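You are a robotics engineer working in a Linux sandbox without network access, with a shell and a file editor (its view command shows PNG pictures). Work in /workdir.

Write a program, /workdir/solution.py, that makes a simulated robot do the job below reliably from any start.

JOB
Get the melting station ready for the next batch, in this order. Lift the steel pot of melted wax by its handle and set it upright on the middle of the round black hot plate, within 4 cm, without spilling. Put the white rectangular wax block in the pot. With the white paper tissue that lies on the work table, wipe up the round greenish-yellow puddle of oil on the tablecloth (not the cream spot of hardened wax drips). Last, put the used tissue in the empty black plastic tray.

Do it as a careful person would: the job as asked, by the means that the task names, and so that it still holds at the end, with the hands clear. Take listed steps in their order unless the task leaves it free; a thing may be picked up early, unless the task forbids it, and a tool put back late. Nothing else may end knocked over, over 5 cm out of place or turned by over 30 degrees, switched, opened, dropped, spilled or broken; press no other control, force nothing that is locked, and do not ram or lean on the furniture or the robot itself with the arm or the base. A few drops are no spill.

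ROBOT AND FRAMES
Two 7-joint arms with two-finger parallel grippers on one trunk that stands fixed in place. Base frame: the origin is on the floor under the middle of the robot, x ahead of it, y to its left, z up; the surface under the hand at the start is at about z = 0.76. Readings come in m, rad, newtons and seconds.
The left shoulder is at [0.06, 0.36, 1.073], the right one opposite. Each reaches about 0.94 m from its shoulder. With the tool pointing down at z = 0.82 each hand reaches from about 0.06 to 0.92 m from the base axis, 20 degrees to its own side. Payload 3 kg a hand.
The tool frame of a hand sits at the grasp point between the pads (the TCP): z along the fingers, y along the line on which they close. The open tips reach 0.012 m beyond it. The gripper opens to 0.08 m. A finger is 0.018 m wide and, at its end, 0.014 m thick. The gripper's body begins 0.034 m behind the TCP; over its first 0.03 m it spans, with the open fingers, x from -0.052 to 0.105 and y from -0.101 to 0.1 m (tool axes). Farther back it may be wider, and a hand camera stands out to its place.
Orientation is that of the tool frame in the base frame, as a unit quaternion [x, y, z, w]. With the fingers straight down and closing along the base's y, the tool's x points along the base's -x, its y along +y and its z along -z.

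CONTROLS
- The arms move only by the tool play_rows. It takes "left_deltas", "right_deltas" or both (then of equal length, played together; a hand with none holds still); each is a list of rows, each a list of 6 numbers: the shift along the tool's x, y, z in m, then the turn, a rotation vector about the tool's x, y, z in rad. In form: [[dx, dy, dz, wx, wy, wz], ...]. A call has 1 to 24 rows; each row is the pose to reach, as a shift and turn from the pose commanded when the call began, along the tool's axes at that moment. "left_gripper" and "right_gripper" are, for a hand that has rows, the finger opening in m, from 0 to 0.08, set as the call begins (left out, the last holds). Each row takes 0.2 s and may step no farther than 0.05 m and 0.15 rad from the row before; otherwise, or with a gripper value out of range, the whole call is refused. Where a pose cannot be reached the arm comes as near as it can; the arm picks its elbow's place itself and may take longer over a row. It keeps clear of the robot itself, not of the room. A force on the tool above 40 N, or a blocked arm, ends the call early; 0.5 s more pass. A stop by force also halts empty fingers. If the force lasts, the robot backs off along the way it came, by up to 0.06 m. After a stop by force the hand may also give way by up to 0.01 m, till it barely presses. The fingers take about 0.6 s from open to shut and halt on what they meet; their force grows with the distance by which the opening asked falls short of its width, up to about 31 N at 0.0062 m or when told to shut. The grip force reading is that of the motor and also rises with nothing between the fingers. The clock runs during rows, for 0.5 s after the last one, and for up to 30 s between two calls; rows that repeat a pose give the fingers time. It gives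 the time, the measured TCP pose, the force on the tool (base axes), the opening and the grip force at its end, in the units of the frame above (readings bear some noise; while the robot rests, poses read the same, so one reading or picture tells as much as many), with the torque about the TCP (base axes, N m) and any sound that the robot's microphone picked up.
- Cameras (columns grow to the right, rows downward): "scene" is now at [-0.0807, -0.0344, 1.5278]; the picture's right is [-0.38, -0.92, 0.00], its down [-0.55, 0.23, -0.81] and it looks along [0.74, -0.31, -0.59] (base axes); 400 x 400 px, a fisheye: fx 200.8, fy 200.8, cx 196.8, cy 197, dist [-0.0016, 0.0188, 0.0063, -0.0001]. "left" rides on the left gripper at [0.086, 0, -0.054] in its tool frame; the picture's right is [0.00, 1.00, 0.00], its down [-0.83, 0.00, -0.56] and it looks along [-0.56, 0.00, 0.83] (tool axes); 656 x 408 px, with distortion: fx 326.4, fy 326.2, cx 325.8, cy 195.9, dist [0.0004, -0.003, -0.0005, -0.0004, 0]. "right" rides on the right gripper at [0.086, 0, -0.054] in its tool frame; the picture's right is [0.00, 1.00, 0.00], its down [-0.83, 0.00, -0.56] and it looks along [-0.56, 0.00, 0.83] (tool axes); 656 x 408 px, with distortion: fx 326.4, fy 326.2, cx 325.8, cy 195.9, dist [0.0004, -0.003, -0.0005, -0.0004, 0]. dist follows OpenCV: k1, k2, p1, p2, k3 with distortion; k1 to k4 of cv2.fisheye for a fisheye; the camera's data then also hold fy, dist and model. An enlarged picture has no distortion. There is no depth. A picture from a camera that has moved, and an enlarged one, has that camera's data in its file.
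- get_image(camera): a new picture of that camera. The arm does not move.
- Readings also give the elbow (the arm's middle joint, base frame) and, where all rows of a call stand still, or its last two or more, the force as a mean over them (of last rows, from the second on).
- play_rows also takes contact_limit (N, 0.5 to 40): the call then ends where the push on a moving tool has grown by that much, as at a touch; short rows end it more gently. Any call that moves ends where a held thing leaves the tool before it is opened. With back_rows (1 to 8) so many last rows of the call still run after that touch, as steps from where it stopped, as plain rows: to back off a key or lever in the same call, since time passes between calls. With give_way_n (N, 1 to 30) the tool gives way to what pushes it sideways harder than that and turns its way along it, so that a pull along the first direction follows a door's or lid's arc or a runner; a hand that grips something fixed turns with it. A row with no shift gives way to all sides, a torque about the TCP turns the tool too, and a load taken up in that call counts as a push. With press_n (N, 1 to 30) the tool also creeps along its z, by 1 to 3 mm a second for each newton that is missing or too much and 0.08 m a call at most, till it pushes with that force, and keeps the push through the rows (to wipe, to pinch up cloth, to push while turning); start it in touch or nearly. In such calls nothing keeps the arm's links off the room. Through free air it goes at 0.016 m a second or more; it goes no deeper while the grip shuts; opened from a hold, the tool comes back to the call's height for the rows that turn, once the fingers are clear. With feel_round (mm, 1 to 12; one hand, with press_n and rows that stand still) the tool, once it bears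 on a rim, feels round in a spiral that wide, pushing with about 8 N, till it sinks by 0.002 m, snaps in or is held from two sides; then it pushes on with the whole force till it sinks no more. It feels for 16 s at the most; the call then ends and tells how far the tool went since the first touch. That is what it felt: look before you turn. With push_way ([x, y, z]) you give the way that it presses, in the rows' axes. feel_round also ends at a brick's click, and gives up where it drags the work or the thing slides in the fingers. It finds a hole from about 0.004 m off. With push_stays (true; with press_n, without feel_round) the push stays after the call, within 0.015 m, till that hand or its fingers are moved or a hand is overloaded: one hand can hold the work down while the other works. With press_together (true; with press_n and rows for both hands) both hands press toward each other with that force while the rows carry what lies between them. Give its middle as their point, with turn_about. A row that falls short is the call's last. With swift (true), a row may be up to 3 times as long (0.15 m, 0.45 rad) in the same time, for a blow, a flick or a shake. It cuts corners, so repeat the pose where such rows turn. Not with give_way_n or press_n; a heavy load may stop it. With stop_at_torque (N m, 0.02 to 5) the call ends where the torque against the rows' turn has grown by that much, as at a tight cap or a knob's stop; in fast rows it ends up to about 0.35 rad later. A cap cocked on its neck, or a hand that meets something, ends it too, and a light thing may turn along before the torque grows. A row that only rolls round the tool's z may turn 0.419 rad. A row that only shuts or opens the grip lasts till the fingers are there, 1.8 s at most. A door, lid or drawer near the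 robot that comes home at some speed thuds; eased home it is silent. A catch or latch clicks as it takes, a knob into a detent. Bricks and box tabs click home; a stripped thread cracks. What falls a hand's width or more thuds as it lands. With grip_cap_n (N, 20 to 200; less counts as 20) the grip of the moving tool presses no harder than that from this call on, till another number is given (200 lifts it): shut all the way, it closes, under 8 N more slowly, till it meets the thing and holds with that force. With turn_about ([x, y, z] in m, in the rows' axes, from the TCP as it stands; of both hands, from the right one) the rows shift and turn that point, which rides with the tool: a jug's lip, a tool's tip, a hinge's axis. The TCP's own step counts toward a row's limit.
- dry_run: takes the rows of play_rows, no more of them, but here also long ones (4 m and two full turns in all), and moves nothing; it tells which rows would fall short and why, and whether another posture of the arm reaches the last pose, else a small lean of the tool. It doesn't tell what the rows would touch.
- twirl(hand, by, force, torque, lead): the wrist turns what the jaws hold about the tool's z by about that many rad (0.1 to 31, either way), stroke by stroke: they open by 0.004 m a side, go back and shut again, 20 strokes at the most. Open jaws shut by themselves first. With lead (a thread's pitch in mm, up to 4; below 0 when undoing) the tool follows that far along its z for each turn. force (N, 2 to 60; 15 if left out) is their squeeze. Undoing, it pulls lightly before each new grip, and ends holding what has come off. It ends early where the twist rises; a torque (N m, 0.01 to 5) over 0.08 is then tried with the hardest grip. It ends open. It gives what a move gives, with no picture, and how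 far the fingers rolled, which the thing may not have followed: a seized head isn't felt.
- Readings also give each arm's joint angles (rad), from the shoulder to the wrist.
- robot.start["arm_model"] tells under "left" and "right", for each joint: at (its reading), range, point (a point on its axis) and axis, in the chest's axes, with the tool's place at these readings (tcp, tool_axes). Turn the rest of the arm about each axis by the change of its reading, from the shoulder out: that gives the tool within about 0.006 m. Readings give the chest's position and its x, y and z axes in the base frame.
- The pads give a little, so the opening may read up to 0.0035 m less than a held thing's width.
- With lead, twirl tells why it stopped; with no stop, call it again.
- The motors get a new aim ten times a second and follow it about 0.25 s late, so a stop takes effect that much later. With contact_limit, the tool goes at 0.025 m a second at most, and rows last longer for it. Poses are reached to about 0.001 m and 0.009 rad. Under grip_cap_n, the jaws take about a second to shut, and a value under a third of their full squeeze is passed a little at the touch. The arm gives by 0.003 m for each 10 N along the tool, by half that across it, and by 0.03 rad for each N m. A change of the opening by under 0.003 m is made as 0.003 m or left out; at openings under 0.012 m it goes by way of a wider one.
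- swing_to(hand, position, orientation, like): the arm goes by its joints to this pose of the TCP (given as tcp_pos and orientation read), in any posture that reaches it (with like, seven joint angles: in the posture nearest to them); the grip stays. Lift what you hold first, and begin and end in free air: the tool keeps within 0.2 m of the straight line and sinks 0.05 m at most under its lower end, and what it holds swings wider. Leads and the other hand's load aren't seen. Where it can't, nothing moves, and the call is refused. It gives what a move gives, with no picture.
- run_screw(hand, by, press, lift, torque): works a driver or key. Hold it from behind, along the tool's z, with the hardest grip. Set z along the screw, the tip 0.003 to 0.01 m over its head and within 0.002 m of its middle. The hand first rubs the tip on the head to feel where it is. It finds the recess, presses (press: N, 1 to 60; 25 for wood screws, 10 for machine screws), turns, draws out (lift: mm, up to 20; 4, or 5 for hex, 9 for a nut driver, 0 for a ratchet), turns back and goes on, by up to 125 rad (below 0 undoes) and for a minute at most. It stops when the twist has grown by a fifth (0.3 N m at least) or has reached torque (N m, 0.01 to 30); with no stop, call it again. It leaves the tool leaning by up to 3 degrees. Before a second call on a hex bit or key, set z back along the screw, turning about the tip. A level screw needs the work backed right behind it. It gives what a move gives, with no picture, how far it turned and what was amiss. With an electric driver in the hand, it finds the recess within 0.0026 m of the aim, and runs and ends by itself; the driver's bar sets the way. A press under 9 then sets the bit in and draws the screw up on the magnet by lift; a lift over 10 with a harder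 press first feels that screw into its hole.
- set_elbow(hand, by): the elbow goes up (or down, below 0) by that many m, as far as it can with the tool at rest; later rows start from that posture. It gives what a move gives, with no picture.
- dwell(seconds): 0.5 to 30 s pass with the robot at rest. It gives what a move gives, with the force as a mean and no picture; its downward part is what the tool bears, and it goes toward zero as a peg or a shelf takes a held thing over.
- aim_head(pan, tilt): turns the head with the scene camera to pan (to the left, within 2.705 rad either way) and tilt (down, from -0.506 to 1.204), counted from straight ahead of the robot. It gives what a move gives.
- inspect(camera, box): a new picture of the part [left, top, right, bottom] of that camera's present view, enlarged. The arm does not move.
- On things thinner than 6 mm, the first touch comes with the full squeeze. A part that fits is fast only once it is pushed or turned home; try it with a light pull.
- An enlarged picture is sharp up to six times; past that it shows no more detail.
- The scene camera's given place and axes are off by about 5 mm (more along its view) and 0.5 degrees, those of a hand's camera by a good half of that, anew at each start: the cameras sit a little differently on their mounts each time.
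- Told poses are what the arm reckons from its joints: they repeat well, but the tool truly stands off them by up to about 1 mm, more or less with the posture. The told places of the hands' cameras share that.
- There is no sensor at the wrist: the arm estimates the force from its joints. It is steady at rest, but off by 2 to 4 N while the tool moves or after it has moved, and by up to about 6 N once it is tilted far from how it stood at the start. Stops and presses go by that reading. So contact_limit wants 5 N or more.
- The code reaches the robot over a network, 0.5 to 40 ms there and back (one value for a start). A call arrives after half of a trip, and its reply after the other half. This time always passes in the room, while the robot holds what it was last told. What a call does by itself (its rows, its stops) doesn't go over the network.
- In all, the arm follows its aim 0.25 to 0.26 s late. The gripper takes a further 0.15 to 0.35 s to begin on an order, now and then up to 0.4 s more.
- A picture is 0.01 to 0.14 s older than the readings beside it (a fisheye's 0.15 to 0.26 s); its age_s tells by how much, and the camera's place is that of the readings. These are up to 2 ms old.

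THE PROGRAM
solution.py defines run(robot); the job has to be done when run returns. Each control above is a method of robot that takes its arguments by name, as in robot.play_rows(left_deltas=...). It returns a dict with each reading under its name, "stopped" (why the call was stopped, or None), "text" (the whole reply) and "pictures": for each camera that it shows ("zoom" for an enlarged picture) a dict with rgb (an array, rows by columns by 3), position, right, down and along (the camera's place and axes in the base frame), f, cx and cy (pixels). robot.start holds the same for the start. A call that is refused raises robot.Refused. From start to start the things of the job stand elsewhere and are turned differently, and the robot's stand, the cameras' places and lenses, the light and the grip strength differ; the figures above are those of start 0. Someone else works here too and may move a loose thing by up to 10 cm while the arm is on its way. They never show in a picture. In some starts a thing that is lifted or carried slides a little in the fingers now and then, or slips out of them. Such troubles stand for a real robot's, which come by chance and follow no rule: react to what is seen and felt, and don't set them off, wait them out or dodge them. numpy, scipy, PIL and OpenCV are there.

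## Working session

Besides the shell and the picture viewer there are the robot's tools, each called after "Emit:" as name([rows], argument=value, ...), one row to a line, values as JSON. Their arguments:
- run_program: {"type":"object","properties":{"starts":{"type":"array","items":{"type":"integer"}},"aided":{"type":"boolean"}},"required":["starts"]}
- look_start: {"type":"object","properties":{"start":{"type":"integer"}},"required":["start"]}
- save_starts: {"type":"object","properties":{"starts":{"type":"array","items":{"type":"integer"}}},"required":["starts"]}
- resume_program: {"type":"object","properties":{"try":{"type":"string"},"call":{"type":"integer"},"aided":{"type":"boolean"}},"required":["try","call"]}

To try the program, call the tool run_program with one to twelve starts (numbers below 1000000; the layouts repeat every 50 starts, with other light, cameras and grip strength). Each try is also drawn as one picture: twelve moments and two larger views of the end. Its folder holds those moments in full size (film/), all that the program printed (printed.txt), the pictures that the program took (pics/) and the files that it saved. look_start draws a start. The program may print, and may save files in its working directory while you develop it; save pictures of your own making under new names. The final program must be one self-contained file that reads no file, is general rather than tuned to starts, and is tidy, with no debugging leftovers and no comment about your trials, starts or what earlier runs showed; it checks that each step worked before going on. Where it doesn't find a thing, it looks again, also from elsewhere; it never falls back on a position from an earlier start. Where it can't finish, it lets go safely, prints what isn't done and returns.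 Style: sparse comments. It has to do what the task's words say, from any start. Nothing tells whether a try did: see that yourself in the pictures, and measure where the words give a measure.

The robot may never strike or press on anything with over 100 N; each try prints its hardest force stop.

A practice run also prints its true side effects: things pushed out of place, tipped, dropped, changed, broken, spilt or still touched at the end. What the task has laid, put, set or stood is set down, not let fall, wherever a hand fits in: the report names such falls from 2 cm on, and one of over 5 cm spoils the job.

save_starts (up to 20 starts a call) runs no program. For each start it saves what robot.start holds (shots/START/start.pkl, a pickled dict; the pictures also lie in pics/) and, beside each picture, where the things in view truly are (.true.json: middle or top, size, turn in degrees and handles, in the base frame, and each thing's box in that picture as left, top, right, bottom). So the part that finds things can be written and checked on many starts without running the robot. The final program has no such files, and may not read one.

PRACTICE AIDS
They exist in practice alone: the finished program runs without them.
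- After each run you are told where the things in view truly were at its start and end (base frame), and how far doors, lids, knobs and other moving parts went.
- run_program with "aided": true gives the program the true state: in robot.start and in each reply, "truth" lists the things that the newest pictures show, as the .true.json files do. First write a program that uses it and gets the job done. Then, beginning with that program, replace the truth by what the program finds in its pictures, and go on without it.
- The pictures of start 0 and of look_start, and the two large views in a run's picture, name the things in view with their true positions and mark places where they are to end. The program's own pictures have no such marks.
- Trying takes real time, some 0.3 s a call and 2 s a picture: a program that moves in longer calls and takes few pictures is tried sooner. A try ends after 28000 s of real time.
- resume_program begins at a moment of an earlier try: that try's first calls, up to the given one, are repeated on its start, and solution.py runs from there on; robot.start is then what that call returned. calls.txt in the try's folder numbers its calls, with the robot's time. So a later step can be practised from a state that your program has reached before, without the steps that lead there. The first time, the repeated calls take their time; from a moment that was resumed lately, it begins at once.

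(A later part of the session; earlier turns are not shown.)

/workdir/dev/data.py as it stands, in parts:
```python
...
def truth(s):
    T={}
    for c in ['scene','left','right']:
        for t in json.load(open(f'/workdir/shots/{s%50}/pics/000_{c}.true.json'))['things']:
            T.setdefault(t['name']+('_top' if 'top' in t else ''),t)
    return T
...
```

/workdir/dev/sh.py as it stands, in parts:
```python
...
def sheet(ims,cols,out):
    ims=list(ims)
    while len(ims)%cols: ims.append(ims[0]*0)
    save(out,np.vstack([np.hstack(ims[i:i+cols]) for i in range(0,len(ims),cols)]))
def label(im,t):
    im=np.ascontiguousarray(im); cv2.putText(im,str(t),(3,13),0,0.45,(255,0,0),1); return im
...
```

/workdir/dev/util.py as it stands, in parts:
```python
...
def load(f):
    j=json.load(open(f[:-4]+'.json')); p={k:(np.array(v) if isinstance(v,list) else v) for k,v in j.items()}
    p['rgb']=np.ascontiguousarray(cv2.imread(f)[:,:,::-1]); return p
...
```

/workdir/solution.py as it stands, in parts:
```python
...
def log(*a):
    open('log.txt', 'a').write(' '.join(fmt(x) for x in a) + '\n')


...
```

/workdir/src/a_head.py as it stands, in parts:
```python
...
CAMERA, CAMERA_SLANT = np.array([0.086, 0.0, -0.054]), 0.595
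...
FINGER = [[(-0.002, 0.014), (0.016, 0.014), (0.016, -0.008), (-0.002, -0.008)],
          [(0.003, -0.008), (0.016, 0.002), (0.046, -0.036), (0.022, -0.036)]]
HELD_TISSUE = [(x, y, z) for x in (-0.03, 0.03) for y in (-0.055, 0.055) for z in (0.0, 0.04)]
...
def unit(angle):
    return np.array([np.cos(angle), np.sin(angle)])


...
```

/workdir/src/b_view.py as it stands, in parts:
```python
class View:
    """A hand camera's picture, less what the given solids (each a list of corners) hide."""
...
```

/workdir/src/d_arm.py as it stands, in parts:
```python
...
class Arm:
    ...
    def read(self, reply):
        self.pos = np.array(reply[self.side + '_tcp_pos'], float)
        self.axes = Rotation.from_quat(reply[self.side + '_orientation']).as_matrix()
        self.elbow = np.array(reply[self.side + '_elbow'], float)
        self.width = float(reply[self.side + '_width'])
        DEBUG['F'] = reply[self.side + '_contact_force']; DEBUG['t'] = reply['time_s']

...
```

```bash
cd /workdir; cat src/e_job.py
```

```text
Thing = namedtuple('Thing', 'name see z height', defaults=[0.28])
THE_PLATE = Thing('hot plate', see_plate, PLATE_TOP)
THE_POT = Thing('pot', see_pot, TABLE + POT_RIM)
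THE_SET_POT = Thing('pot', see_pot, PLATE_TOP + POT_RIM, 0.25)
THE_SET_BOWL = Thing('pot on the hot plate', see_bowl, PLATE_TOP + POT_RIM, 0.25)
THE_BLOCK = Thing('wax block', see_block, TABLE + BLOCK[2])
THE_PUDDLE = Thing('oil puddle', see_puddle, TABLE)
THE_TISSUE = Thing('tissue', see_tissue, TABLE + TISSUE[2])
THE_USED_TISSUE = Thing('tissue', see_used_tissue, TABLE + TISSUE[2])
THE_TRAY = Thing('tray', see_tray, TABLE + TRAY[2], 0.36)


class Job:
    def __init__(self, robot):
        self.left, self.right = Arm(robot, 'left'), Arm(robot, 'right')
        self.left.partner, self.right.partner = self.right, self.left
        self.last = {}
        self.view = self.oil = self.touch = None
        self.pot, self.tissue = THE_POT, THE_TISSUE

    def look_closely(self, arm, thing, xy, turn=None):
        spot = None
        for _ in range(3):
            self.view = arm.look(xy, thing.z, thing.height, turn)
            DEBUG.clear()
            spot = thing.see(self.view, xy, 0.12, thing.z)
            log('close', arm.side, thing.name, spot and spot[:3], DEBUG)
            if spot is None or gap(spot.xy, xy) < 0.035:
                break
            xy = spot.xy
        if spot is None or spot.score < 1:
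            return None
        self.last[thing] = spot
        return spot

    def find(self, arm, thing):
        """Looks where the thing last was, then all over the table with one hand's camera after the other."""
        spot = self.look_closely(arm, thing, self.last[thing].xy) if thing in self.last else None
        for eye, xy in [(eye, np.array(xy)) for eye in (arm, arm.partner) for xy in LOOKOUTS[eye.side]]:
            if spot:
                break
            view = eye.look(xy, TABLE, 0.46)
            DEBUG.clear()
            glimpse = thing.see(view, xy, 0.35, thing.z)
            log('wide', eye.side, thing.name, glimpse and glimpse[:3], DEBUG)
            spot = glimpse and self.look_closely(eye, thing, glimpse.xy)
        if spot is None:
            raise Unfinished(f'the {thing.name} was not found')
        return spot

    def approach(self, arm, thing, hover, spot=None):
        """Brings the hand over the thing with hover(spot), and makes sure that it is still there."""
        spot = spot or self.find(arm, thing)
        for _ in range(4):
            hover(spot)
            DEBUG.clear()
            again = thing.see(arm.view(), spot.xy, 0.04, thing.z)
            log('hover', thing.name, again and again[:3], DEBUG)
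            if again and gap(again.xy, spot.xy) < 0.012:
                return spot
            before, spot = spot, self.find(arm, thing)
            if gap(before.xy, spot.xy) < 0.008:
                hover(spot)
                return spot
        raise Setback(f'the {thing.name} does not stay in place')

    def watch_plate(self):
        """Lets the right hand's camera see the hot plate from the side, as the held pot hides it from the left."""
        plate = self.last[THE_PLATE].xy
        view = self.right.look(plate, PLATE_TOP, 0.34, turn=1.15, lean=-0.45, alone=False)
        return see_plate(view, plate, 0.15, PLATE_TOP)

    def bowl_in_hand(self):
        """How far ahead of the fingers the held pot's middle is."""
        arm = self.left
        ahead = unit(arm.turn - arm.outward)
        DEBUG.clear()
        bowl = see_bowl(arm.view(), arm.pos[:2] + POT_GRIP * ahead, 0.05, arm.pos[2] - POT_HANDLE + POT_RIM)
        log('in hand', arm.width, bowl and turned(bowl.xy - arm.pos[:2], arm.outward - arm.turn), DEBUG)
        return POT_GRIP if bowl is None else float(np.clip((bowl.xy - arm.pos[:2]) @ ahead, 0.08, 0.16))

    def pot_onto_plate(self):
        arm, thing = self.left, self.pot
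        handle_z, set_z = thing.z - POT_RIM + POT_HANDLE, PLATE_TOP + POT_HANDLE
        if thing is THE_POT:
            self.find(arm, THE_PLATE)
        plate = self.last[THE_PLATE].xy

        def hover(pot):
            grasp = at(pot.xy - POT_GRIP * unit(pot.angle), handle_z)
            arm.travel(grasp + 0.07 * UP, pot.angle + arm.outward, POT_LEAN, opening=0.07)

        self.approach(arm, thing, hover)
        if arm.lower(handle_z, 8) > 0.003:
            raise Setback('something is in the way of the handle')
        before = self.watch_plate()
        log('watch', before and before[:3])
        if abs(self.bowl_in_hand() - POT_GRIP) > 0.015:
            raise Setback('the pot has moved')
        arm.grip(0.045)
        arm.take('pot', 0.026, 0.038)
        self.pot = THE_POT

        ahead, high = unit(POT_HEADING), set_z + 0.05
        arm.rise(high, step=0.015, ease=True)
        if thing is THE_POT and gap(arm.aim[:2], plate) > POT_GRIP + 0.15:
            arm.move(at(plate - (POT_GRIP + 0.14) * ahead, high), POT_HEADING + arm.outward, step=0.02, ease=True)
            after = see_plate(self.right.view(), plate, 0.15, PLATE_TOP)
            log('watch', after and after[:3])
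            if after and after.score > 0.9 and gap(after.xy, plate) > 0.025:
                plate = after.xy if before is None or gap(before.xy, plate) > 0.025 else plate + after.xy - before.xy
                self.last[THE_PLATE] = Spot(plate)
        arm.move(at(plate - POT_GRIP * ahead, high), POT_HEADING + arm.outward, step=0.02, ease=True)
        arm.move(at(plate - self.bowl_in_hand() * ahead, set_z + 0.012), step=0.01, ease=True)
        if arm.lower(set_z - 0.001, 10, step=0.003) > 0.01:
            raise Setback('something is in the way on the hot plate')
        arm.let_go()

        bowl = self.look_closely(arm, THE_SET_BOWL, plate)
        if bowl is None or gap(bowl.xy, plate) > 0.022:
            if bowl and gap(bowl.xy, plate) < 0.06:
                self.pot, self.last[THE_SET_POT] = THE_SET_POT, bowl
            raise Setback('the pot is not on the middle of the hot plate')

    def pick_block(self, arm):
        def hover(block):
            grasp = at(block.xy, TABLE + block.size[2])
            stances = arm.stances(grasp, block.angle)
            if not stances:
                raise Setback('the wax block is out of reach')
            to_plate = self.last[THE_PLATE].xy - block.xy
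            if np.linalg.norm(to_plate) < 0.4:  # keep the camera away from the tall things around the plate
                stances.sort(key=lambda s: (abs(s[1]) > 0.1, -unit(s[0]) @ to_plate))
            arm.travel(grasp + 0.07 * UP, *stances[0], opening=0.07)

        block = self.approach(arm, THE_BLOCK, hover, self.last[THE_BLOCK])
        if arm.lower(TABLE + block.size[2] - 0.001, 8) > 0.004:
            raise Setback('something is in the way of the wax block')
        arm.take('wax block', block.size[1] - 0.004, block.size[1] + 0.003)
        return block

    def block_in_pot(self):
        bowl = self.find(self.left, THE_SET_BOWL)
        found = block_lies_in(self.view, bowl.xy)
        log('block in pot', found, DEBUG)
        return found

    def block_into_pot(self):
        arm = self.left
        if THE_BLOCK in self.last and self.block_in_pot():
            return
        block = self.find(arm, THE_BLOCK)
        if not arm.stances(at(block.xy, THE_BLOCK.z), block.angle):
            self.pass_block(block)
        self.pick_block(arm)

        bowl = self.find(arm, THE_SET_BOWL)
        turn = arm.outward + np.clip(np.arctan2(*(bowl.xy - arm.shoulder[:2])[::-1]), -0.1, 0.1)
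        low = at(bowl.xy, PLATE_TOP + 0.034)  # any lower, and the hand meets the rim
        if arm.lean_to_reach(low, turn) != 0:
            low[:2] -= 0.008 * unit(turn - arm.outward)
        lean = arm.lean_to_reach(low, turn)
        lean = 0.32 if lean is None else lean
        low += lean * (0.03 * UP + at(0.01 * unit(turn), 0.0))
        log('lay', low, turn, lean)
        arm.travel(low + 0.075 * UP, turn, lean)
        short = arm.lower(low[2], 6)
        log('laid', arm.pos, arm.width, DEBUG['F'])
        if short > 0.02:
            raise Setback('the wax block does not go into the pot')
        arm.let_go(0.011)
        if not self.block_in_pot():
            raise Setback('the wax block is not in the pot')

    def pass_block(self, block):
        """The right hand, which cannot reach the hot plate, sets the block down where the pot stood."""
        self.pick_block(self.right)
        place = at(self.last[THE_POT].xy - [0.05, 0.06], TABLE + block.size[2])
        self.right.travel(place + 0.04 * UP, self.right.outward, 0.0)
        self.right.lower(place[2] - 0.002, 6)
        self.right.let_go()
        self.last[THE_BLOCK] = Spot(place[:2])
        self.find(self.left, THE_BLOCK)

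    def pinch_tissue(self):
        """Both fingertips press on the tissue and gather a pleat; the rest of it lies under them as a pad."""
        arm = self.right

        def hover(tissue):
            touch = at(tissue.xy, TABLE + TIPS)
            stances = arm.stances(touch, tissue.angle + np.pi / 2) or arm.stances(touch, tissue.angle)
            if not stances:
                raise Setback('the tissue is out of reach')
            arm.travel(touch + 0.07 * UP, *stances[0], opening=0.036)

        tissue = self.approach(arm, self.tissue, hover)
        self.tissue, self.last[THE_USED_TISSUE] = THE_USED_TISSUE, tissue
        arm.lower(TABLE + TIPS + 0.02, 8)
        if arm.lower(TABLE + TIPS - 0.004, 5, step=0.003) > 0.016:
            raise Setback('something is in the way of the tissue')
        self.touch = min(arm.pos[2], TABLE + TIPS + 0.004)
        log('touch', arm.pos, DEBUG['F'])
        arm.move(arm.aim - 0.002 * UP)
        arm.take('tissue', 0.0008, 0.02)
        arm.move(arm.aim + 0.06 * UP, step=0.02)

    def stroke(self, start, end, turn):
        arm, tray = self.right, self.last[THE_TRAY]
        line = np.linspace(start, end, int(np.clip(gap(start, end) / 0.006, 2, 19)))
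        line = at(line[(abs(turned(line - tray.xy, -tray.angle)) > np.array(TRAY[:2]) / 2 + 0.028).any(1)],
                  self.touch - 0.001)
        if len(line) < 2:
            return
        if arm.aim[2] > self.touch + 0.05:
            arm.travel(line[0] + 0.02 * UP, turn, 0.0)
        else:
            arm.move(line[0] + 0.02 * UP, turn, 0.0, step=0.035)
        path = [line[0] + 0.009 * UP, line[0] + 0.003 * UP, *line, line[-1] + 0.01 * UP, line[-1] + 0.03 * UP]
        arm.play([(p, turn, 0.0) for p in path])
        log('stroke', start, end, arm.width, DEBUG['t'])

    def oil_left(self, view):
        """The points that are still oily; what the view does not show counts as it was."""
        plan = Plan(view, self.last[THE_PUDDLE].xy, 0.085, TABLE, 0.001)
        unseen = self.oil[plan.take(plan.seen.astype(float), self.oil) < 0.5]
        log('oil', [(len(p), p.mean(0)) for p in oil_patches(plan)], len(unseen))
        return np.concatenate([unseen, *oil_patches(plan)])

    def wipe_oil(self):
        arm = self.right
        if self.oil is None:
            self.find(arm, THE_PUDDLE)
            self.oil = np.empty((0, 2))
            self.oil = self.oil_left(self.view)
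            self.find(arm, THE_TRAY)
        self.pinch_tissue()
        turn = 0.85 * arm.outward
        for _ in range(6):
            local = turned(self.oil, -turn)
            low, span = local[:, 1].min(), np.ptp(local[:, 1]) + 1e-6
            count = int(np.ceil(span / 0.022))
            lanes = ((local[:, 1] - low) / span * count).astype(int)
            for lane in sorted(set(lanes), key=lambda k: abs(k - (count - 1) / 2)):
                x, y = local[lanes == lane].T
                ends = np.array([[x.min() - 0.022, y.mean()], [x.max() + 0.03, y.mean()]])
                self.stroke(*turned(ends, turn), turn)
            self.oil = self.oil_left(arm.look(self.last[THE_PUDDLE].xy, TABLE, 0.34, turn))
            if len(self.oil) < 15:
                return
        print(f'A film of oil is left on about {len(self.oil) / 100:.0f} square cm of the cloth.')

    def tissue_in_tray(self):
        tray = self.find(self.right, THE_TRAY)
        found = tissue_lies_in(self.view, tray)
        log('tissue in tray', found, DEBUG)
        return found

    def tissue_into_tray(self):
        arm = self.right
        if arm.hold is None:
            if self.tissue_in_tray():
                return
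            self.pinch_tissue()
        tray = self.last[THE_TRAY]
        tray = self.look_closely(arm, THE_TRAY, tray.xy, arm.turns(tray.angle + np.pi / 2)[0]) or self.find(arm, THE_TRAY)
        low = at(tray.xy, self.touch + 0.008)
        stances = arm.stances(low, tray.angle + np.pi / 2) or [(arm.outward, 0.3)]
        arm.travel(low + 0.07 * UP, *stances[0])
        if arm.lower(low[2], 6) > 0.015:
            raise Setback('something is in the way in the tray')
        log('tray', arm.pos)
        self.last[THE_USED_TISSUE] = tray
        arm.let_go(0.055)
        if not self.tissue_in_tray():
            raise Setback('the tissue is not in the tray')

    def carry_out(self, step):
        for _ in range(5):
            try:
                return step()
            except Setback as setback:
                reason = str(setback)
                log('SETBACK', reason)
                if self.tissue is THE_USED_TISSUE:
                    self.last[THE_USED_TISSUE] = Spot(self.right.pos[:2])
                self.free_hands()
        raise Unfinished(reason)

    def free_hands(self):
        for arm in (self.left, self.right):
            if arm.hold or arm.aim[2] < CRUISE - 0.002 or arm.width < 0.05:
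                arm.put_back()


def run(robot):
    job = Job(robot)
    steps = [('setting the pot on the hot plate', job.pot_onto_plate),
             ('putting the wax block in the pot', job.block_into_pot),
             ('wiping up the oil', job.wipe_oil),
             ('putting the tissue in the tray', job.tissue_into_tray)]
    try:
        while steps:
            job.carry_out(steps[0][1])
            steps.pop(0)
    except (Unfinished, robot.Refused) as trouble:
        print(f'Stopped: {trouble}. Not done: {", ".join(name for name, _ in steps)}.')
        job.free_hands()
    job.left.park()
    job.right.park()
```

```bash
cd /workdir; ls runs/018_start74 runs/018_start74/pics | head -120; cat runs/018_start71/log.txt; echo; cat runs/018_start62/log.txt; cat dev/util.py dev/data.py dev/sh.py dev/ev.py dev/build.py
```

```text
runs/018_start74:
calls.txt
film
film.png
log.txt
pics
printed.txt
solution.py

runs/018_start74/pics:
000_left.json
000_left.png
000_right.json
000_right.png
000_scene.json
000_scene.png
004_left.json
004_left.png
006_left.json
006_left.png
008_left.json
008_left.png
011_left.json
011_left.png
013_left.json
013_left.png
016_left.json
016_left.png
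018_left.json
018_left.png
020_left.json
020_left.png
023_left.json
023_left.png
026_left.json
026_left.png
030_right.json
030_right.png
031_left.json
031_left.png
038_right.json
038_right.png
041_left.json
041_left.png
051_left.json
051_left.png
053_left.json
053_left.png
056_left.json
056_left.png
059_left.json
059_left.png
066_left.json
066_left.png
076_left.json
076_left.png
080_right.json
080_right.png
083_right.json
083_right.png
087_right.json
087_right.png
089_right.json
089_right.png
093_right.json
093_right.png
095_right.json
095_right.png
098_right.json
098_right.png
100_right.json
100_right.png
104_right.json
104_right.png
123_right.json
123_right.png
135_right.json
135_right.png
147_right.json
147_right.png
159_right.json
159_right.png
171_right.json
171_right.png
182_right.json
182_right.png
184_right.json
184_right.png
193_right.json
193_right.png
195_right.json
195_right.png
197_right.json
197_right.png
199_right.json
199_right.png
202_right.json
202_right.png
204_right.json
204_right.png
206_right.json
206_right.png
208_right.json
208_right.png
212_left.json
212_left.png
214_left.json
214_left.png
216_left.json
216_left.png
wide left hot plate None {disc=0.6203}
wide left hot plate None {disc=0.6969}
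wide left hot plate None {disc=0.5777}
wide left hot plate None {disc=0.5146}
wide left hot plate None {disc=0.5321}
wide left hot plate ((0.8804 0.1622) 0. 1.2883) {disc=1.2883}
close left hot plate ((0.8799 0.1621) 0. 1.3808) {disc=1.3808}
wide left pot ((0.6294 0.0412) -0.0042 2.1923) {wax=0.8213 disc=2.1868 second=0.4157}
close left pot ((0.627 0.041) 0.0018 1.6918) {wax=0.8318 disc=2.6976 second=0.536}
hover pot ((0.6271 0.0417) 0.0055 2.2344) {wax=0.8344 disc=1.4992 second=0.5634}
watch ((0.8771 0.1479) 0. 0.9522)
in hand 0.0699 (0.1041 -0.0002) {wax=0.7207 disc=1.1198}
take pot 0.0324 40.1
watch ((0.8776 0.1491) 0. 1.037)
in hand 0.0324 (0.1044 -0.0012) {wax=0.7244 disc=1.0774}
close left pot on the hot plate ((0.8834 0.1572) 0. 2.4297) {wax=0.8413 disc=2.4297}
wide left wax block None {w0.036=0.2573 w0.018=0.4378}
wide left wax block ((0.4233 -0.07) 0.7551 1.3394) {w0.036=1.3394}
close left wax block ((0.4227 -0.0709) 0.7659 1.4664) {w0.036=1.4664}
hover wax block ((0.4215 -0.0732) 0.7779 0.8864) {w0.036=0.8864}
take wax block 0.0354 79.5
close left pot on the hot plate ((0.8837 0.156) 0. 2.4117) {wax=0.8424 disc=2.4117}
lay (0.8735 0.157 0.8726) -3.2416 0.22
laid (0.8739 0.1572 0.8716) 0.0354 (1.7 -0.4 0.1)
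close left pot on the hot plate ((0.8828 0.1617) 0. 2.1856) {wax=0.6352 disc=2.1856}
block in pot True {wax=0.6352 disc=2.1856 pale=1760}
wide right oil puddle ((0.5536 -0.1473) 0. 1.5266) {area=1925}
close right oil puddle None {area=1297}
wide right oil puddle ((0.5539 -0.148) 0. 1.5234) {area=1782}
close right oil puddle None {area=1498}
wide right oil puddle None {area=3160}
wide right oil puddle ((0.5532 -0.1488) 0. 1.5255) {area=1852}
close right oil puddle None {area=1450}
wide right oil puddle ((0.5518 -0.1454) 0. 1.2863) {area=2893}
close right oil puddle ((0.5526 -0.1476) 0. 0.8866) {area=1538}
wide right oil puddle ((0.5532 -0.1494) 0. 1.2408) {area=1561}
close right oil puddle None {area=890}
wide left oil puddle ((0.5549 -0.1514) 0. 1.1959) {area=1791}
  elbow left (0.2559 0.253 1.3109)
close left oil puddle ((0.5506 -0.1492) 0. 1.5514) {area=2209}
oil ((2200 (0.5507 -0.1492))) 0
wide right tray ((0.4535 -0.4421) 0.8472 1.1318) {w0.085=1.1318}
close right tray ((0.4541 -0.4435) 0.8352 1.1237) {w0.085=1.1237}
wide right tissue None {w0.043=0.5778}
wide right tissue None {w0.043=0.5458}
wide right tissue None {w0.043=0.6396}
wide right tissue None {w0.043=0.5401}
wide right tissue None {w0.043=0.6134}
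wide right tissue None {w0.043=0.6865}
wide left tissue ((0.7314 -0.1626) 1.1497 1.0387) {w0.043=1.0387}
close left tissue ((0.73 -0.1641) 1.1045 1.512) {w0.043=1.512}
hover tissue None {w0.043=0.6285}
close right tissue None {w0.043=0.6628}
wide right tissue None {w0.043=0.5533}
  elbow right (-0.0361 -0.499 1.352)
wide right tissue None {w0.043=0.4888}
wide right tissue None {w0.043=0.6925}
wide right tissue None {w0.043=0.5086}
wide right tissue None {w0.043=0.5972}
wide right tissue None {w0.043=0.6455}
wide left tissue ((0.7314 -0.1629) 1.1542 1.0632) {w0.043=1.0632}
close left tissue ((0.7304 -0.1638) 1.1045 1.4809) {w0.043=1.4809}
  ended right 245.9 (0.7306 -0.1638 0.7747) (0.7304 -0.1638 0.768) stopped in row 9 (right hand): the force on the tool changed by as much as was asked; the commanded pose now lies on the row's lin ()
touch (0.7306 -0.1638 0.7747) (-0.5 -1.3 -0.1)
take tissue 0.0024 249.2
stroke (0.5946 -0.1715) (0.5004 -0.1235) 0.0024 260.1
stroke (0.5947 -0.1523) (0.5093 -0.1088) 0.0024 265.5
stroke (0.5869 -0.1858) (0.4959 -0.1394) 0.0024 271.7
oil () 0
  elbow right (-0.0511 -0.5038 1.3439)
close right tray ((0.4546 -0.446) 0.8382 1.5721) {w0.085=1.5721}
tray (0.4548 -0.446 0.7832)
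close right tray ((0.4546 -0.4436) 0.8322 1.0778) {w0.085=1.0778}
tissue in tray True {w0.085=1.0778 wad=(884 0.1212)}

wide left hot plate ((0.7817 0.1561) 0. 1.2323) {disc=1.2323}
close left hot plate ((0.7812 0.1561) 0. 1.1657) {disc=1.1657}
wide left pot ((0.4836 0.0382) 0.037 2.1376) {wax=0.7801 disc=1.5747 second=1.7075}
close left pot ((0.4851 0.0403) 0.0378 2.0821) {wax=0.8384 disc=2.4153 second=0.626}
hover pot ((0.4834 0.0406) 0.0363 2.2843) {wax=0.843 disc=1.3933 second=0.5933}
watch ((0.778 0.149) 0. 0.9125)
in hand 0.07 (0.1035 -0.0027) {wax=0.7194 disc=1.0714}
take pot 0.0325 29.4
watch ((0.7783 0.1492) 0. 1.0294)
in hand 0.0325 (0.103 -0.0027) {wax=0.7328 disc=1.0232}
close left pot on the hot plate ((0.7865 0.1508) 0. 2.1963) {wax=0.8485 disc=2.1963}
wide left wax block None {w0.036=0.2398 w0.018=0.4112}
  elbow left (-0.0189 0.2668 1.3761)
wide left wax block ((0.301 -0.1209) 0.9254 1.6495) {w0.036=1.6495}
close left wax block ((0.3008 -0.1187) 0.9224 1.8211) {w0.036=1.8211}
hover wax block ((0.304 -0.1158) 0.9269 1.0257) {w0.036=1.0257}
take wax block 0.0353 73.5
  elbow left (0.2599 0.402 1.3279)
close left pot on the hot plate ((0.7867 0.1497) 0. 2.4035) {wax=0.8504 disc=2.4035}
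lay (0.7867 0.1497 0.866) -3.2416 0.
laid (0.7868 0.15 0.8662) 0.035 (-0.6 -2.7 1.4)
close left pot on the hot plate ((0.786 0.1519) 0. 2.0634) {wax=0.6294 disc=2.0634}
block in pot True {wax=0.6294 disc=2.0634 pale=1810}
wide right oil puddle ((0.4536 -0.15) 0. 1.5167) {area=1735}
close right oil puddle ((0.4525 -0.1501) 0. 1.5) {area=2001}
oil ((2003 (0.4525 -0.1501))) 0
wide right tray ((0.5156 -0.3885) 1.8506 1.0685) {w0.085=1.0685}
  elbow right (-0.0241 -0.4521 1.3751)
close right tray ((0.5175 -0.4026) 1.8431 1.4888) {w0.085=1.4888}
wide right tissue ((0.2586 -0.182) 1.5663 0.8094) {w0.043=0.8094}
close right tissue None {w0.043=0.6685}
  elbow right (-0.0398 -0.448 1.3708)
wide right tissue ((0.6345 -0.1633) 1.0847 0.795) {w0.043=0.795}
close right tissue None {w0.043=0.6695}
wide right tissue ((0.6341 -0.1627) 1.0802 0.807) {w0.043=0.807}
close right tissue None {w0.043=0.6829}
wide right tissue None {w0.043=0.7582}
wide right tissue None {w0.043=0.6898}
wide right tissue None {w0.043=0.5545}
wide left tissue ((0.6337 -0.1724) 1.1135 1.0132) {w0.043=1.0132}
  elbow left (0.285 0.2321 1.2719)
close left tissue ((0.6315 -0.1695) 1.109 1.4405) {w0.043=1.4405}
hover tissue None {w0.043=0.6842}
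close right tissue None {w0.043=0.6762}
wide right tissue ((0.2585 -0.182) 1.5693 0.8346) {w0.043=0.8346}
close right tissue None {w0.043=0.5787}
  elbow right (-0.035 -0.4999 1.3521)
wide right tissue None {w0.043=0.5853}
wide right tissue ((0.6344 -0.1629) 1.0802 0.7818) {w0.043=0.7818}
close right tissue None {w0.043=0.6902}
wide right tissue ((0.2575 -0.217) 1.5708 0.8287) {w0.043=0.8287}
close right tissue None {w0.043=0.6427}
wide right tissue None {w0.043=0.7008}
wide right tissue None {w0.043=0.5254}
wide left tissue ((0.6332 -0.1724) 1.1165 1.0176) {w0.043=1.0176}
close left tissue ((0.6316 -0.1695) 1.1015 1.4643) {w0.043=1.4643}
  ended right 225.8 (0.6326 -0.1694 0.7746) (0.6316 -0.1695 0.768) stopped in row 9 (right hand): the force on the tool changed by as much as was asked; the commanded pose now lies on the row's lin ()
touch (0.6326 -0.1694 0.7746) (-0.1 -0.3 0.4)
take tissue 0.0021 232.7
stroke (0.4959 -0.1717) (0.4037 -0.1247) 0.0021 243.1
stroke (0.4951 -0.1533) (0.4121 -0.111) 0.0021 250.1
stroke (0.489 -0.1852) (0.3988 -0.1393) 0.0021 257.5
oil () 0
  elbow right (-0.0321 -0.5461 1.3247)
close right tray ((0.5175 -0.4021) 1.8401 1.3687) {w0.085=1.3687}
tray (0.517 -0.402 0.7824)
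close right tray ((0.5173 -0.4031) 1.8401 1.288) {w0.085=1.288}
tissue in tray True {w0.085=1.288 wad=(2807 0.0801)}
import json,cv2,numpy as np
def load(f):
    j=json.load(open(f[:-4]+'.json')); p={k:(np.array(v) if isinstance(v,list) else v) for k,v in j.items()}
    p['rgb']=np.ascontiguousarray(cv2.imread(f)[:,:,::-1]); return p
def proj(p,P):
    d=np.asarray(P,float)-p['position']; x=d@p['right']; y=d@p['down']; z=d@p['along']
    if p.get('model')=='fisheye':
        r=np.hypot(x,y); th=np.arctan2(r,z); k=p['dist']; td=th*(1+k[0]*th**2+k[1]*th**4+k[2]*th**6+k[3]*th**8); s=td/np.maximum(r,1e-9)
        return np.stack([p['cx']+p['f']*x*s,p['cy']+p.get('fy',p['f'])*y*s],-1)
    z=np.where(z>1e-3,z,1e-3); a=x/z;b=y/z
    if 'dist' in p:
        k1,k2,p1,p2,k3=p['dist']; r2=np.minimum(a*a+b*b,3); g=1+k1*r2+k2*r2*r2+k3*r2**3
        a,b=a*g+2*p1*a*b+p2*(r2+2*a*a),b*g+p1*(r2+2*b*b)+2*p2*a*b
    return np.stack([p['cx']+p['f']*a,p['cy']+p.get('fy',p['f'])*b],-1)
def ortho(p,c,half,z,res):
    xs=c[0]+np.arange(half[0],-half[0],-res); ys=c[1]+np.arange(half[1],-half[1],-res)
    X,Y=np.meshgrid(xs,ys,indexing='ij'); uv=proj(p,np.stack([X,Y,X*0+z],-1)).astype(np.float32)
    return cv2.remap(p['rgb'],uv[...,0],uv[...,1],cv2.INTER_LINEAR)
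def grid(im,c,half,res,step=0.02):
    im=im.copy()
    for k in np.arange(-20,21)*step:
        r=int(round((half[0]-k)/res)); q=int(round((half[1]-k)/res))
        if 0<=r<im.shape[0]: im[r,::4]=(255,0,0) if k else (0,0,255)
        if 0<=q<im.shape[1]: im[::4,q]=(255,0,0) if k else (0,0,255)
    return im
def save(f,im): cv2.imwrite(f,np.ascontiguousarray(im[:,:,::-1]))
def ray(p,u,v):
    d=p['right']*(u-p['cx'])/p['f']+p['down']*(v-p['cy'])/p.get('fy',p['f'])+p['along']; return d/np.linalg.norm(d)
def hit(p,u,v,z):
    d=ray(p,u,v); return p['position']+d*(z-p['position'][2])/d[2]
import json,glob,os,numpy as np,sys
sys.path.insert(0,'/workdir/dev')
from util import *
def truth(s):
    T={}
    for c in ['scene','left','right']:
        for t in json.load(open(f'/workdir/shots/{s%50}/pics/000_{c}.true.json'))['things']:
            T.setdefault(t['name']+('_top' if 'top' in t else ''),t)
    return T
def shots():
    out=[]
    for r in sorted(glob.glob('/workdir/runs/01[34]_*')):
        s=int(r.split('start')[1]); fs=[f for f in sorted(glob.glob(r+'/pics/*.png')) if '/000_' not in f]
        tags=['ov1','ov2','plate','pot','potnear','block','ov3','tissue','tisnear','tray'] if '013' in r else ['ov1','ov2','plate','pot','potnear','block','blocknear','ltissue','ov3','tissue','tisnear','tray']
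        out+=[(s,t,f) for t,f in zip(tags,fs)]
    return out
import sys
from data import *
def sheet(ims,cols,out):
    ims=list(ims)
    while len(ims)%cols: ims.append(ims[0]*0)
    save(out,np.vstack([np.hstack(ims[i:i+cols]) for i in range(0,len(ims),cols)]))
def label(im,t):
    im=np.ascontiguousarray(im); cv2.putText(im,str(t),(3,13),0,0.45,(255,0,0),1); return im
if __name__=='__main__':
    tag=sys.argv[1]; sc=float(sys.argv[2]); cols=int(sys.argv[3])
    ims=[label(cv2.resize(load(f)['rgb'][::-1,::-1],None,fx=sc,fy=sc,interpolation=cv2.INTER_AREA),s) for s,t,f in shots() if t==tag]
    sheet(ims,cols,'t.png')
import sys,time
from sh import *
DEBUG={}
for f in ('a_head','b_view','c_see'): exec(open(f'/workdir/src/{f}.py').read())
C=np.array([[0,1,0],[-0.829,0,-0.56],[-0.56,0,0.829]])
def mkview(f,w=0.08,white=None):
    p=load(f); A=np.array([p['right'],p['down'],p['along']]).T@C
    return View(p,p['position']-A@CAMERA,A,w,white)
S=shots(); W={}
for s,t,f in S:
    if t=='ov1': W[s,'left']=mkview(f).white
    if t=='ov3': W[s,'right']=mkview(f).white
def V(s,t,f): return mkview(f,0.04 if t in('tisnear','tray') else 0.08,W[s,'left' if 'left' in f else 'right'])
def tru(s,k):
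    T=truth(s)
    if k=='pot':
        t=T['melting pot']; a=np.radians(t['yaw']+90); return np.array(t['centre'][:2])+0.05*unit(a),a,2*np.pi
    if k=='plate': return np.array(T['hot plate_top']['top'][:2]),0,np.pi
    if k=='block': return np.array(T['wax block']['centre'][:2]),np.radians(T['wax block']['yaw']),np.pi
    if k=='tissue': return np.array(T['paper tissue']['centre'][:2]),np.radians(63.4),np.pi
    if k=='tray': return np.array(T['black plastic tray']['centre'][:2]),np.radians(T['black plastic tray']['yaw']),np.pi
if __name__=='__main__':
    k=sys.argv[1]
    for tag in sys.argv[2:]:
        out=[]; t0=time.time()
        for s,t,f in S:
            if t!=tag: continue
            v=V(s,t,f); xy,a,per=tru(s,k); DEBUG.clear()
            c,r=(v.eye[:2],0.4) if tag.startswith('ov') else (xy+0.01,0.13)
            r=globals()['see_'+k](v,c,r)
            d=' '.join(f'{x:.2f}' for x in DEBUG.values())
            out.append(f'{s}:[{d}] '+('--' if r is None else f'{(r.xy-xy)[0]*1000:.0f},{(r.xy-xy)[1]*1000:.0f},{np.degrees(wrap(r.angle-a,per)):.0f}'))
        print(k,tag,f'{(time.time()-t0)/len(out):.1f}s',' | '.join(out))
import sys,re
mode=sys.argv[1] if len(sys.argv)>1 else 'dev'
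parts=[open(f'/workdir/src/{f}.py').read() for f in ('a_head','b_view','c_see','d_arm','e_job')]
if mode=='final':
    s=''.join(l for l in ''.join(parts).splitlines(True) if not re.match(r'\s*(log\(|DEBUG)',l))
    assert 'DEBUG' not in s and ' log(' not in s
else:
    parts.insert(1,'''DEBUG = {}
def fmt(x):
    if isinstance(x, dict): return '{' + ' '.join(f'{k}={fmt(v)}' for k, v in x.items() if k != 'F') + '}'
    if isinstance(x, (list, tuple, np.ndarray)): return '(' + ' '.join(fmt(v) for v in x) + ')'
    return f'{x:.4f}'.rstrip('0') if isinstance(x, (float, np.floating)) else str(x)
def log(*a):
    open('log.txt', 'a').write(' '.join(fmt(x) for x in a) + '\\n')


''')
    s=''.join(parts)
    for extra in sys.argv[2:]: s+='\n\n'+open(extra).read()
compile(s,'s','exec'); open('/workdir/solution.py','w').write(s); print(len(s.splitlines()),'lines')
```

```bash
cd /workdir/dev; cat > /tmp/s1.py <<'E'
import sys; sys.path.insert(0,'/workdir/dev')
from sh import *
fs=sys.argv[3:]; sc=float(sys.argv[1]); cols=int(sys.argv[2])
ims=[]
for f in fs:
    r,n=f.split(':'); g=glob.glob(f'/workdir/runs/{r}*/pics/{int(n):03d}_*.png')[0]
    ims.append(label(cv2.resize(load(g)['rgb'][::-1,::-1],None,fx=sc,fy=sc,interpolation=cv2.INTER_AREA),f))
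sheet(ims,cols,'/workdir/dev/t.png')
E
cp /tmp/s1.py pv.py; ls ../runs/018_start71/pics | grep png | tr '\n' ' '; echo; ls ../runs/018_start62/pics | grep png | tr '\n' ' '; python pv.py 1 2 018_start74:80 018_start74:83 018_start74:87 018_start74:4
```

```text
000_left.png 000_right.png 000_scene.png 004_left.png 006_left.png 008_left.png 011_left.png 013_left.png 016_left.png 018_left.png 020_left.png 022_left.png 026_left.png 030_right.png 031_left.png 037_right.png 040_left.png 050_left.png 052_left.png 055_left.png 057_left.png 061_left.png 067_left.png 077_left.png 081_right.png 083_right.png 086_right.png 088_right.png 091_right.png 093_right.png 095_right.png 098_right.png 100_right.png 102_right.png 105_right.png 108_left.png 112_left.png 116_right.png 118_right.png 120_right.png 123_right.png 125_right.png 128_right.png 130_right.png 133_right.png 136_left.png 139_left.png 143_right.png 147_right.png 149_right.png 152_right.png 155_right.png 157_right.png 159_right.png 162_right.png 165_left.png 168_left.png 190_right.png 193_right.png 202_right.png 
000_left.png 000_right.png 000_scene.png 004_left.png 006_left.png 008_left.png 011_left.png 014_left.png 018_right.png 019_left.png 026_right.png 029_left.png 039_left.png 041_left.png 045_left.png 047_left.png 051_left.png 059_left.png 069_left.png 073_right.png 075_right.png 077_right.png 081_right.png 083_right.png 086_right.png 089_right.png 092_right.png 094_right.png 097_right.png 099_right.png 102_right.png 104_right.png 108_left.png 112_left.png 117_right.png 120_right.png 122_right.png 125_right.png 128_right.png 130_right.png 133_right.png 135_right.png 137_right.png 140_right.png 142_right.png 146_left.png 148_left.png 171_right.png 174_right.png 183_right.png 
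```

View /workdir/dev/t.png

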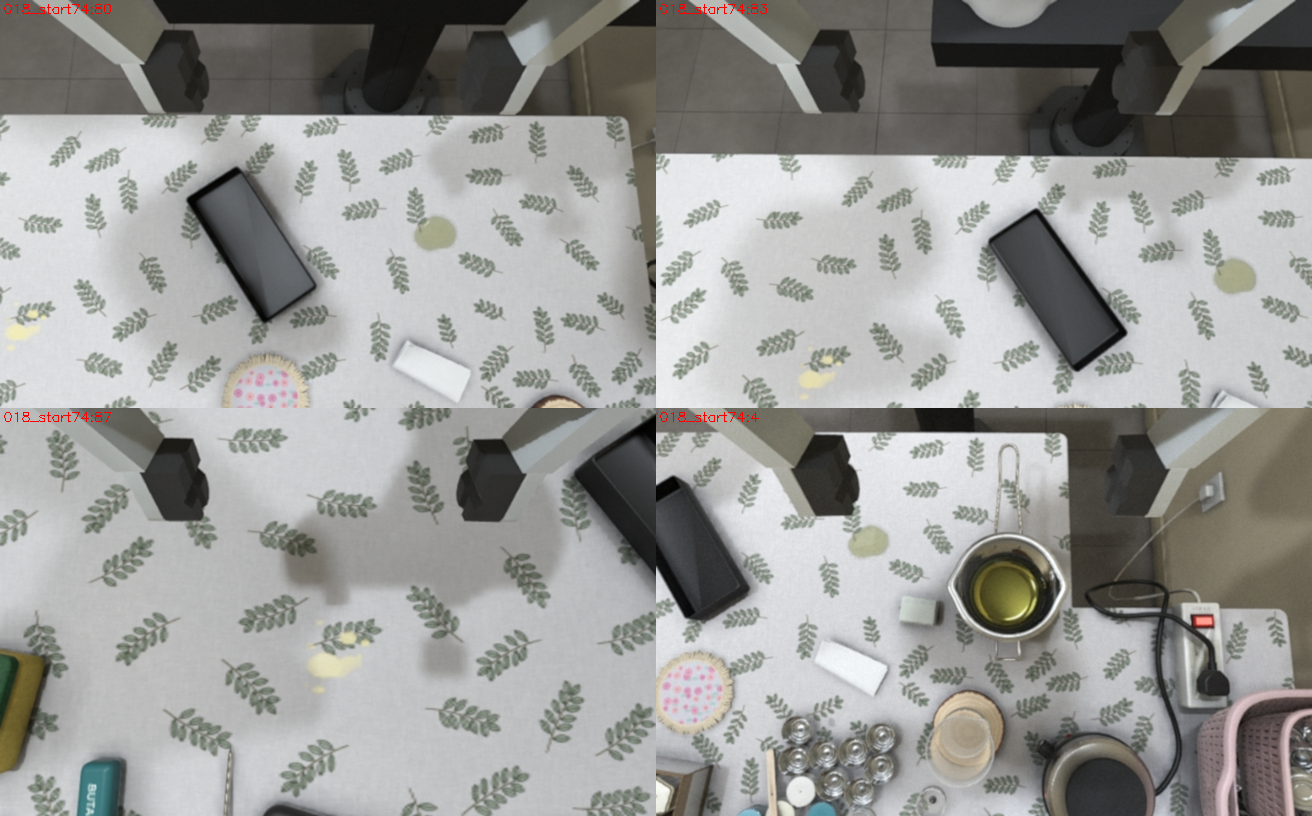

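```bash
cd /workdir/dev; python pv.py 1 2 018_start71:83 018_start71:143 018_start62:89 018_start62:117
```

```text
(no output)
```

View /workdir/dev/t.png

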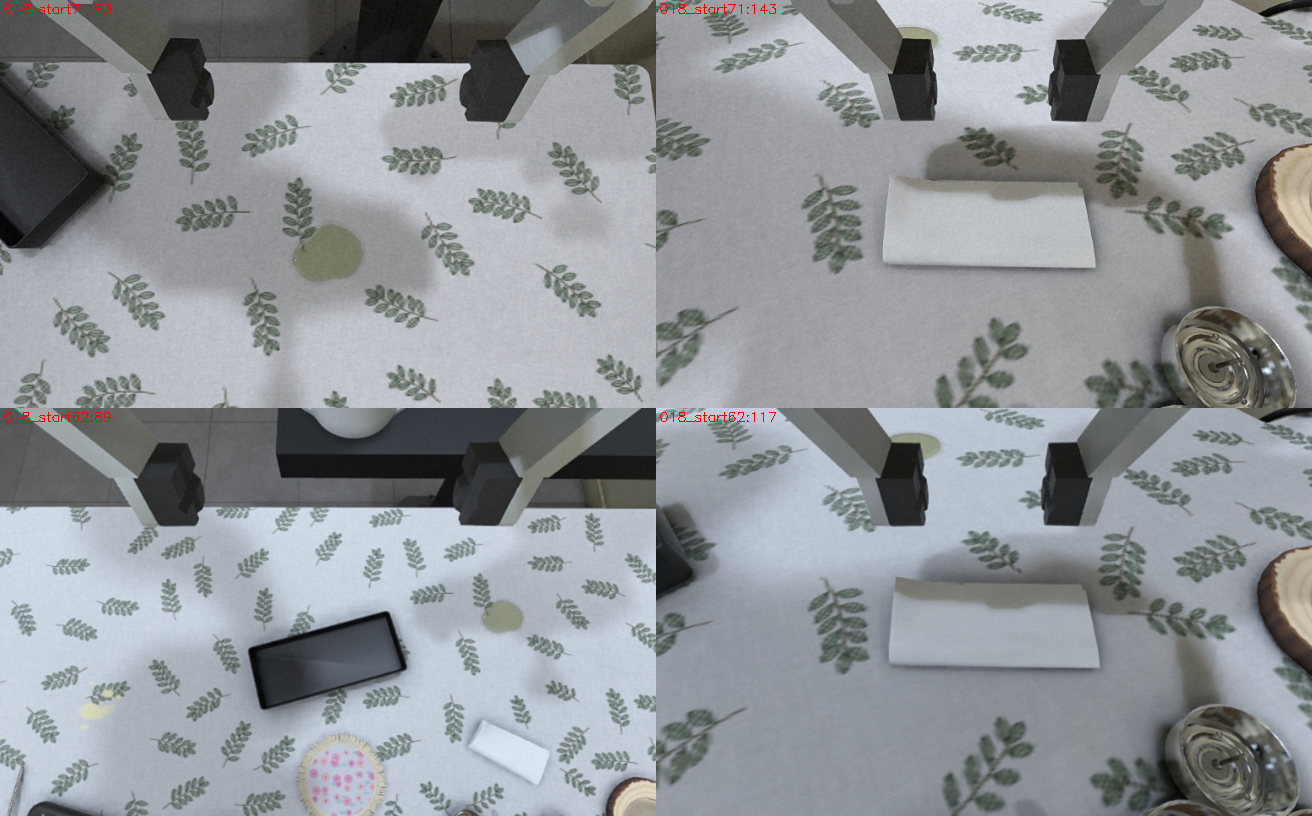

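```bash
cd /workdir/dev; cat > ev.py <<'E'
import sys,time
from sh import *
DEBUG={}
for f in ('a_head','b_view','c_see'): exec(open(f'/workdir/src/{f}.py').read())
C=np.array([[0,1,0],[-0.829,0,-0.56],[-0.56,0,0.829]])
def mkview(f,w=0.08,white=None,tissue=False):
    p=load(f); A=np.array([p['right'],p['down'],p['along']]).T@C
    pos=p['position']-A@CAMERA
    solids = [[(x, side * (w / 2 + y), z) for y, z in part for x in (-0.011, 0.011)] for side in (-1, 1) for part in FINGER]+[HELD_TISSUE]*tissue
    return View(p,[pos+np.array(c)@A.T for c in solids],white)
def P(r,n): return glob.glob(f'/workdir/runs/{r}*/pics/{int(n):03d}_*.png')[0]
def tru(s,k):
    T=truth(s)
    if k=='pot':
        t=T['melting pot']; a=np.radians(t['yaw']+90); return np.array(t['centre'][:2])+0.05*unit(a),a,2*np.pi
    if k=='plate': return np.array(T['hot plate_top']['top'][:2]),0,np.pi
    if k=='block': return np.array(T['wax block']['centre'][:2]),np.radians(T['wax block']['yaw']),np.pi
    if k=='tissue': return np.array(T['paper tissue']['centre'][:2]),np.radians(63.4),np.pi
    if k=='tray': return np.array(T['black plastic tray']['centre'][:2]),np.radians(T['black plastic tray']['yaw']),np.pi
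    if k=='puddle': return np.array(T['paper tissue']['centre'][:2])+[-0.181,0.014],0,np.pi
E
python - <<'E'
from ev import *
for r in ('018_start71','018_start62','018_start74'):
    for c in ('right','left'):
        print(r,c,end=': ')
        for f in sorted(glob.glob(f'/workdir/runs/{r}/pics/*_{c}.png'))[:14]:
            w=mkview(f).white; l=np.log(w+6); warm=l[0]-l[2]; print(f"{f.split('/')[-1][:3]}:{w.mean():.0f},{warm:.3f},{l[1]-(l[0]+l[2])/2-0.25*warm:.3f}",end=' ')
        print()
print(list(truth(0).keys()))
E
```

```text
018_start71 right: 000:213,-0.052,0.005 030:161,0.057,-0.022 037:169,0.050,-0.016 081:205,-0.047,0.002 083:194,-0.049,0.003 086:201,-0.051,0.003 088:201,-0.049,0.003 091:183,-0.046,0.001 093:199,-0.048,0.004 095:200,-0.049,0.003 098:203,-0.043,0.001 100:203,-0.049,0.003 102:185,-0.051,0.004 105:184,-0.049,0.003 
018_start71 left: 000:195,-0.011,-0.005 004:203,-0.039,-0.002 006:205,-0.041,0.001 008:209,-0.045,-0.000 011:210,-0.045,0.000 013:193,-0.039,0.001 016:208,-0.033,-0.003 018:204,-0.001,-0.008 020:212,-0.038,-0.002 022:231,-0.044,-0.001 026:207,-0.046,-0.000 031:211,-0.053,-0.000 040:190,0.027,-0.011 050:204,-0.033,-0.003 
018_start62 right: 000:218,-0.100,0.017 018:163,-0.014,-0.008 026:163,-0.016,-0.004 073:199,-0.102,0.016 075:223,-0.100,0.016 077:207,-0.102,0.016 081:198,-0.100,0.016 083:211,-0.102,0.016 086:207,-0.099,0.016 089:211,-0.101,0.016 092:182,-0.100,0.013 094:199,-0.098,0.015 097:210,-0.099,0.013 099:204,-0.103,0.016 
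018_start62 left: 000:201,-0.056,0.012 004:209,-0.057,0.011 006:187,-0.048,0.007 008:185,-0.058,0.011 011:206,-0.067,0.014 014:215,-0.061,0.014 019:196,-0.074,0.015 029:174,-0.012,0.006 039:195,-0.055,0.011 041:199,-0.061,0.013 045:190,-0.059,0.012 047:199,-0.059,0.014 051:137,0.009,0.019 059:189,-0.024,0.003 
018_start74 right: 000:207,-0.015,0.004 030:152,0.038,-0.008 038:156,0.030,-0.007 080:218,-0.013,0.005 083:223,-0.015,0.004 087:199,-0.012,0.004 089:210,-0.012,0.005 093:211,-0.015,0.004 095:215,-0.015,0.005 098:209,-0.015,0.005 100:182,-0.007,-0.002 104:187,-0.002,0.001 123:222,-0.014,0.004 135:186,-0.014,0.004 
018_start74 left: 000:190,-0.009,-0.002 004:216,-0.016,-0.002 006:195,-0.017,0.003 008:214,-0.018,0.002 011:210,-0.018,0.002 013:204,-0.019,0.002 016:194,-0.018,0.001 018:190,-0.020,0.001 020:220,-0.016,-0.003 023:209,-0.019,0.001 026:208,-0.020,0.005 031:200,-0.028,0.004 041:175,0.028,-0.006 051:177,-0.021,0.002 
['melting pot', 'hot plate_top', 'wax block', 'paper tissue', 'black plastic tray', 'power strip switch', 'plastic beaker', 'hot plate plug', 'empty tealight tin', 'heat dial', 'hot plate cord', 'power strip', 'hot plate']
```

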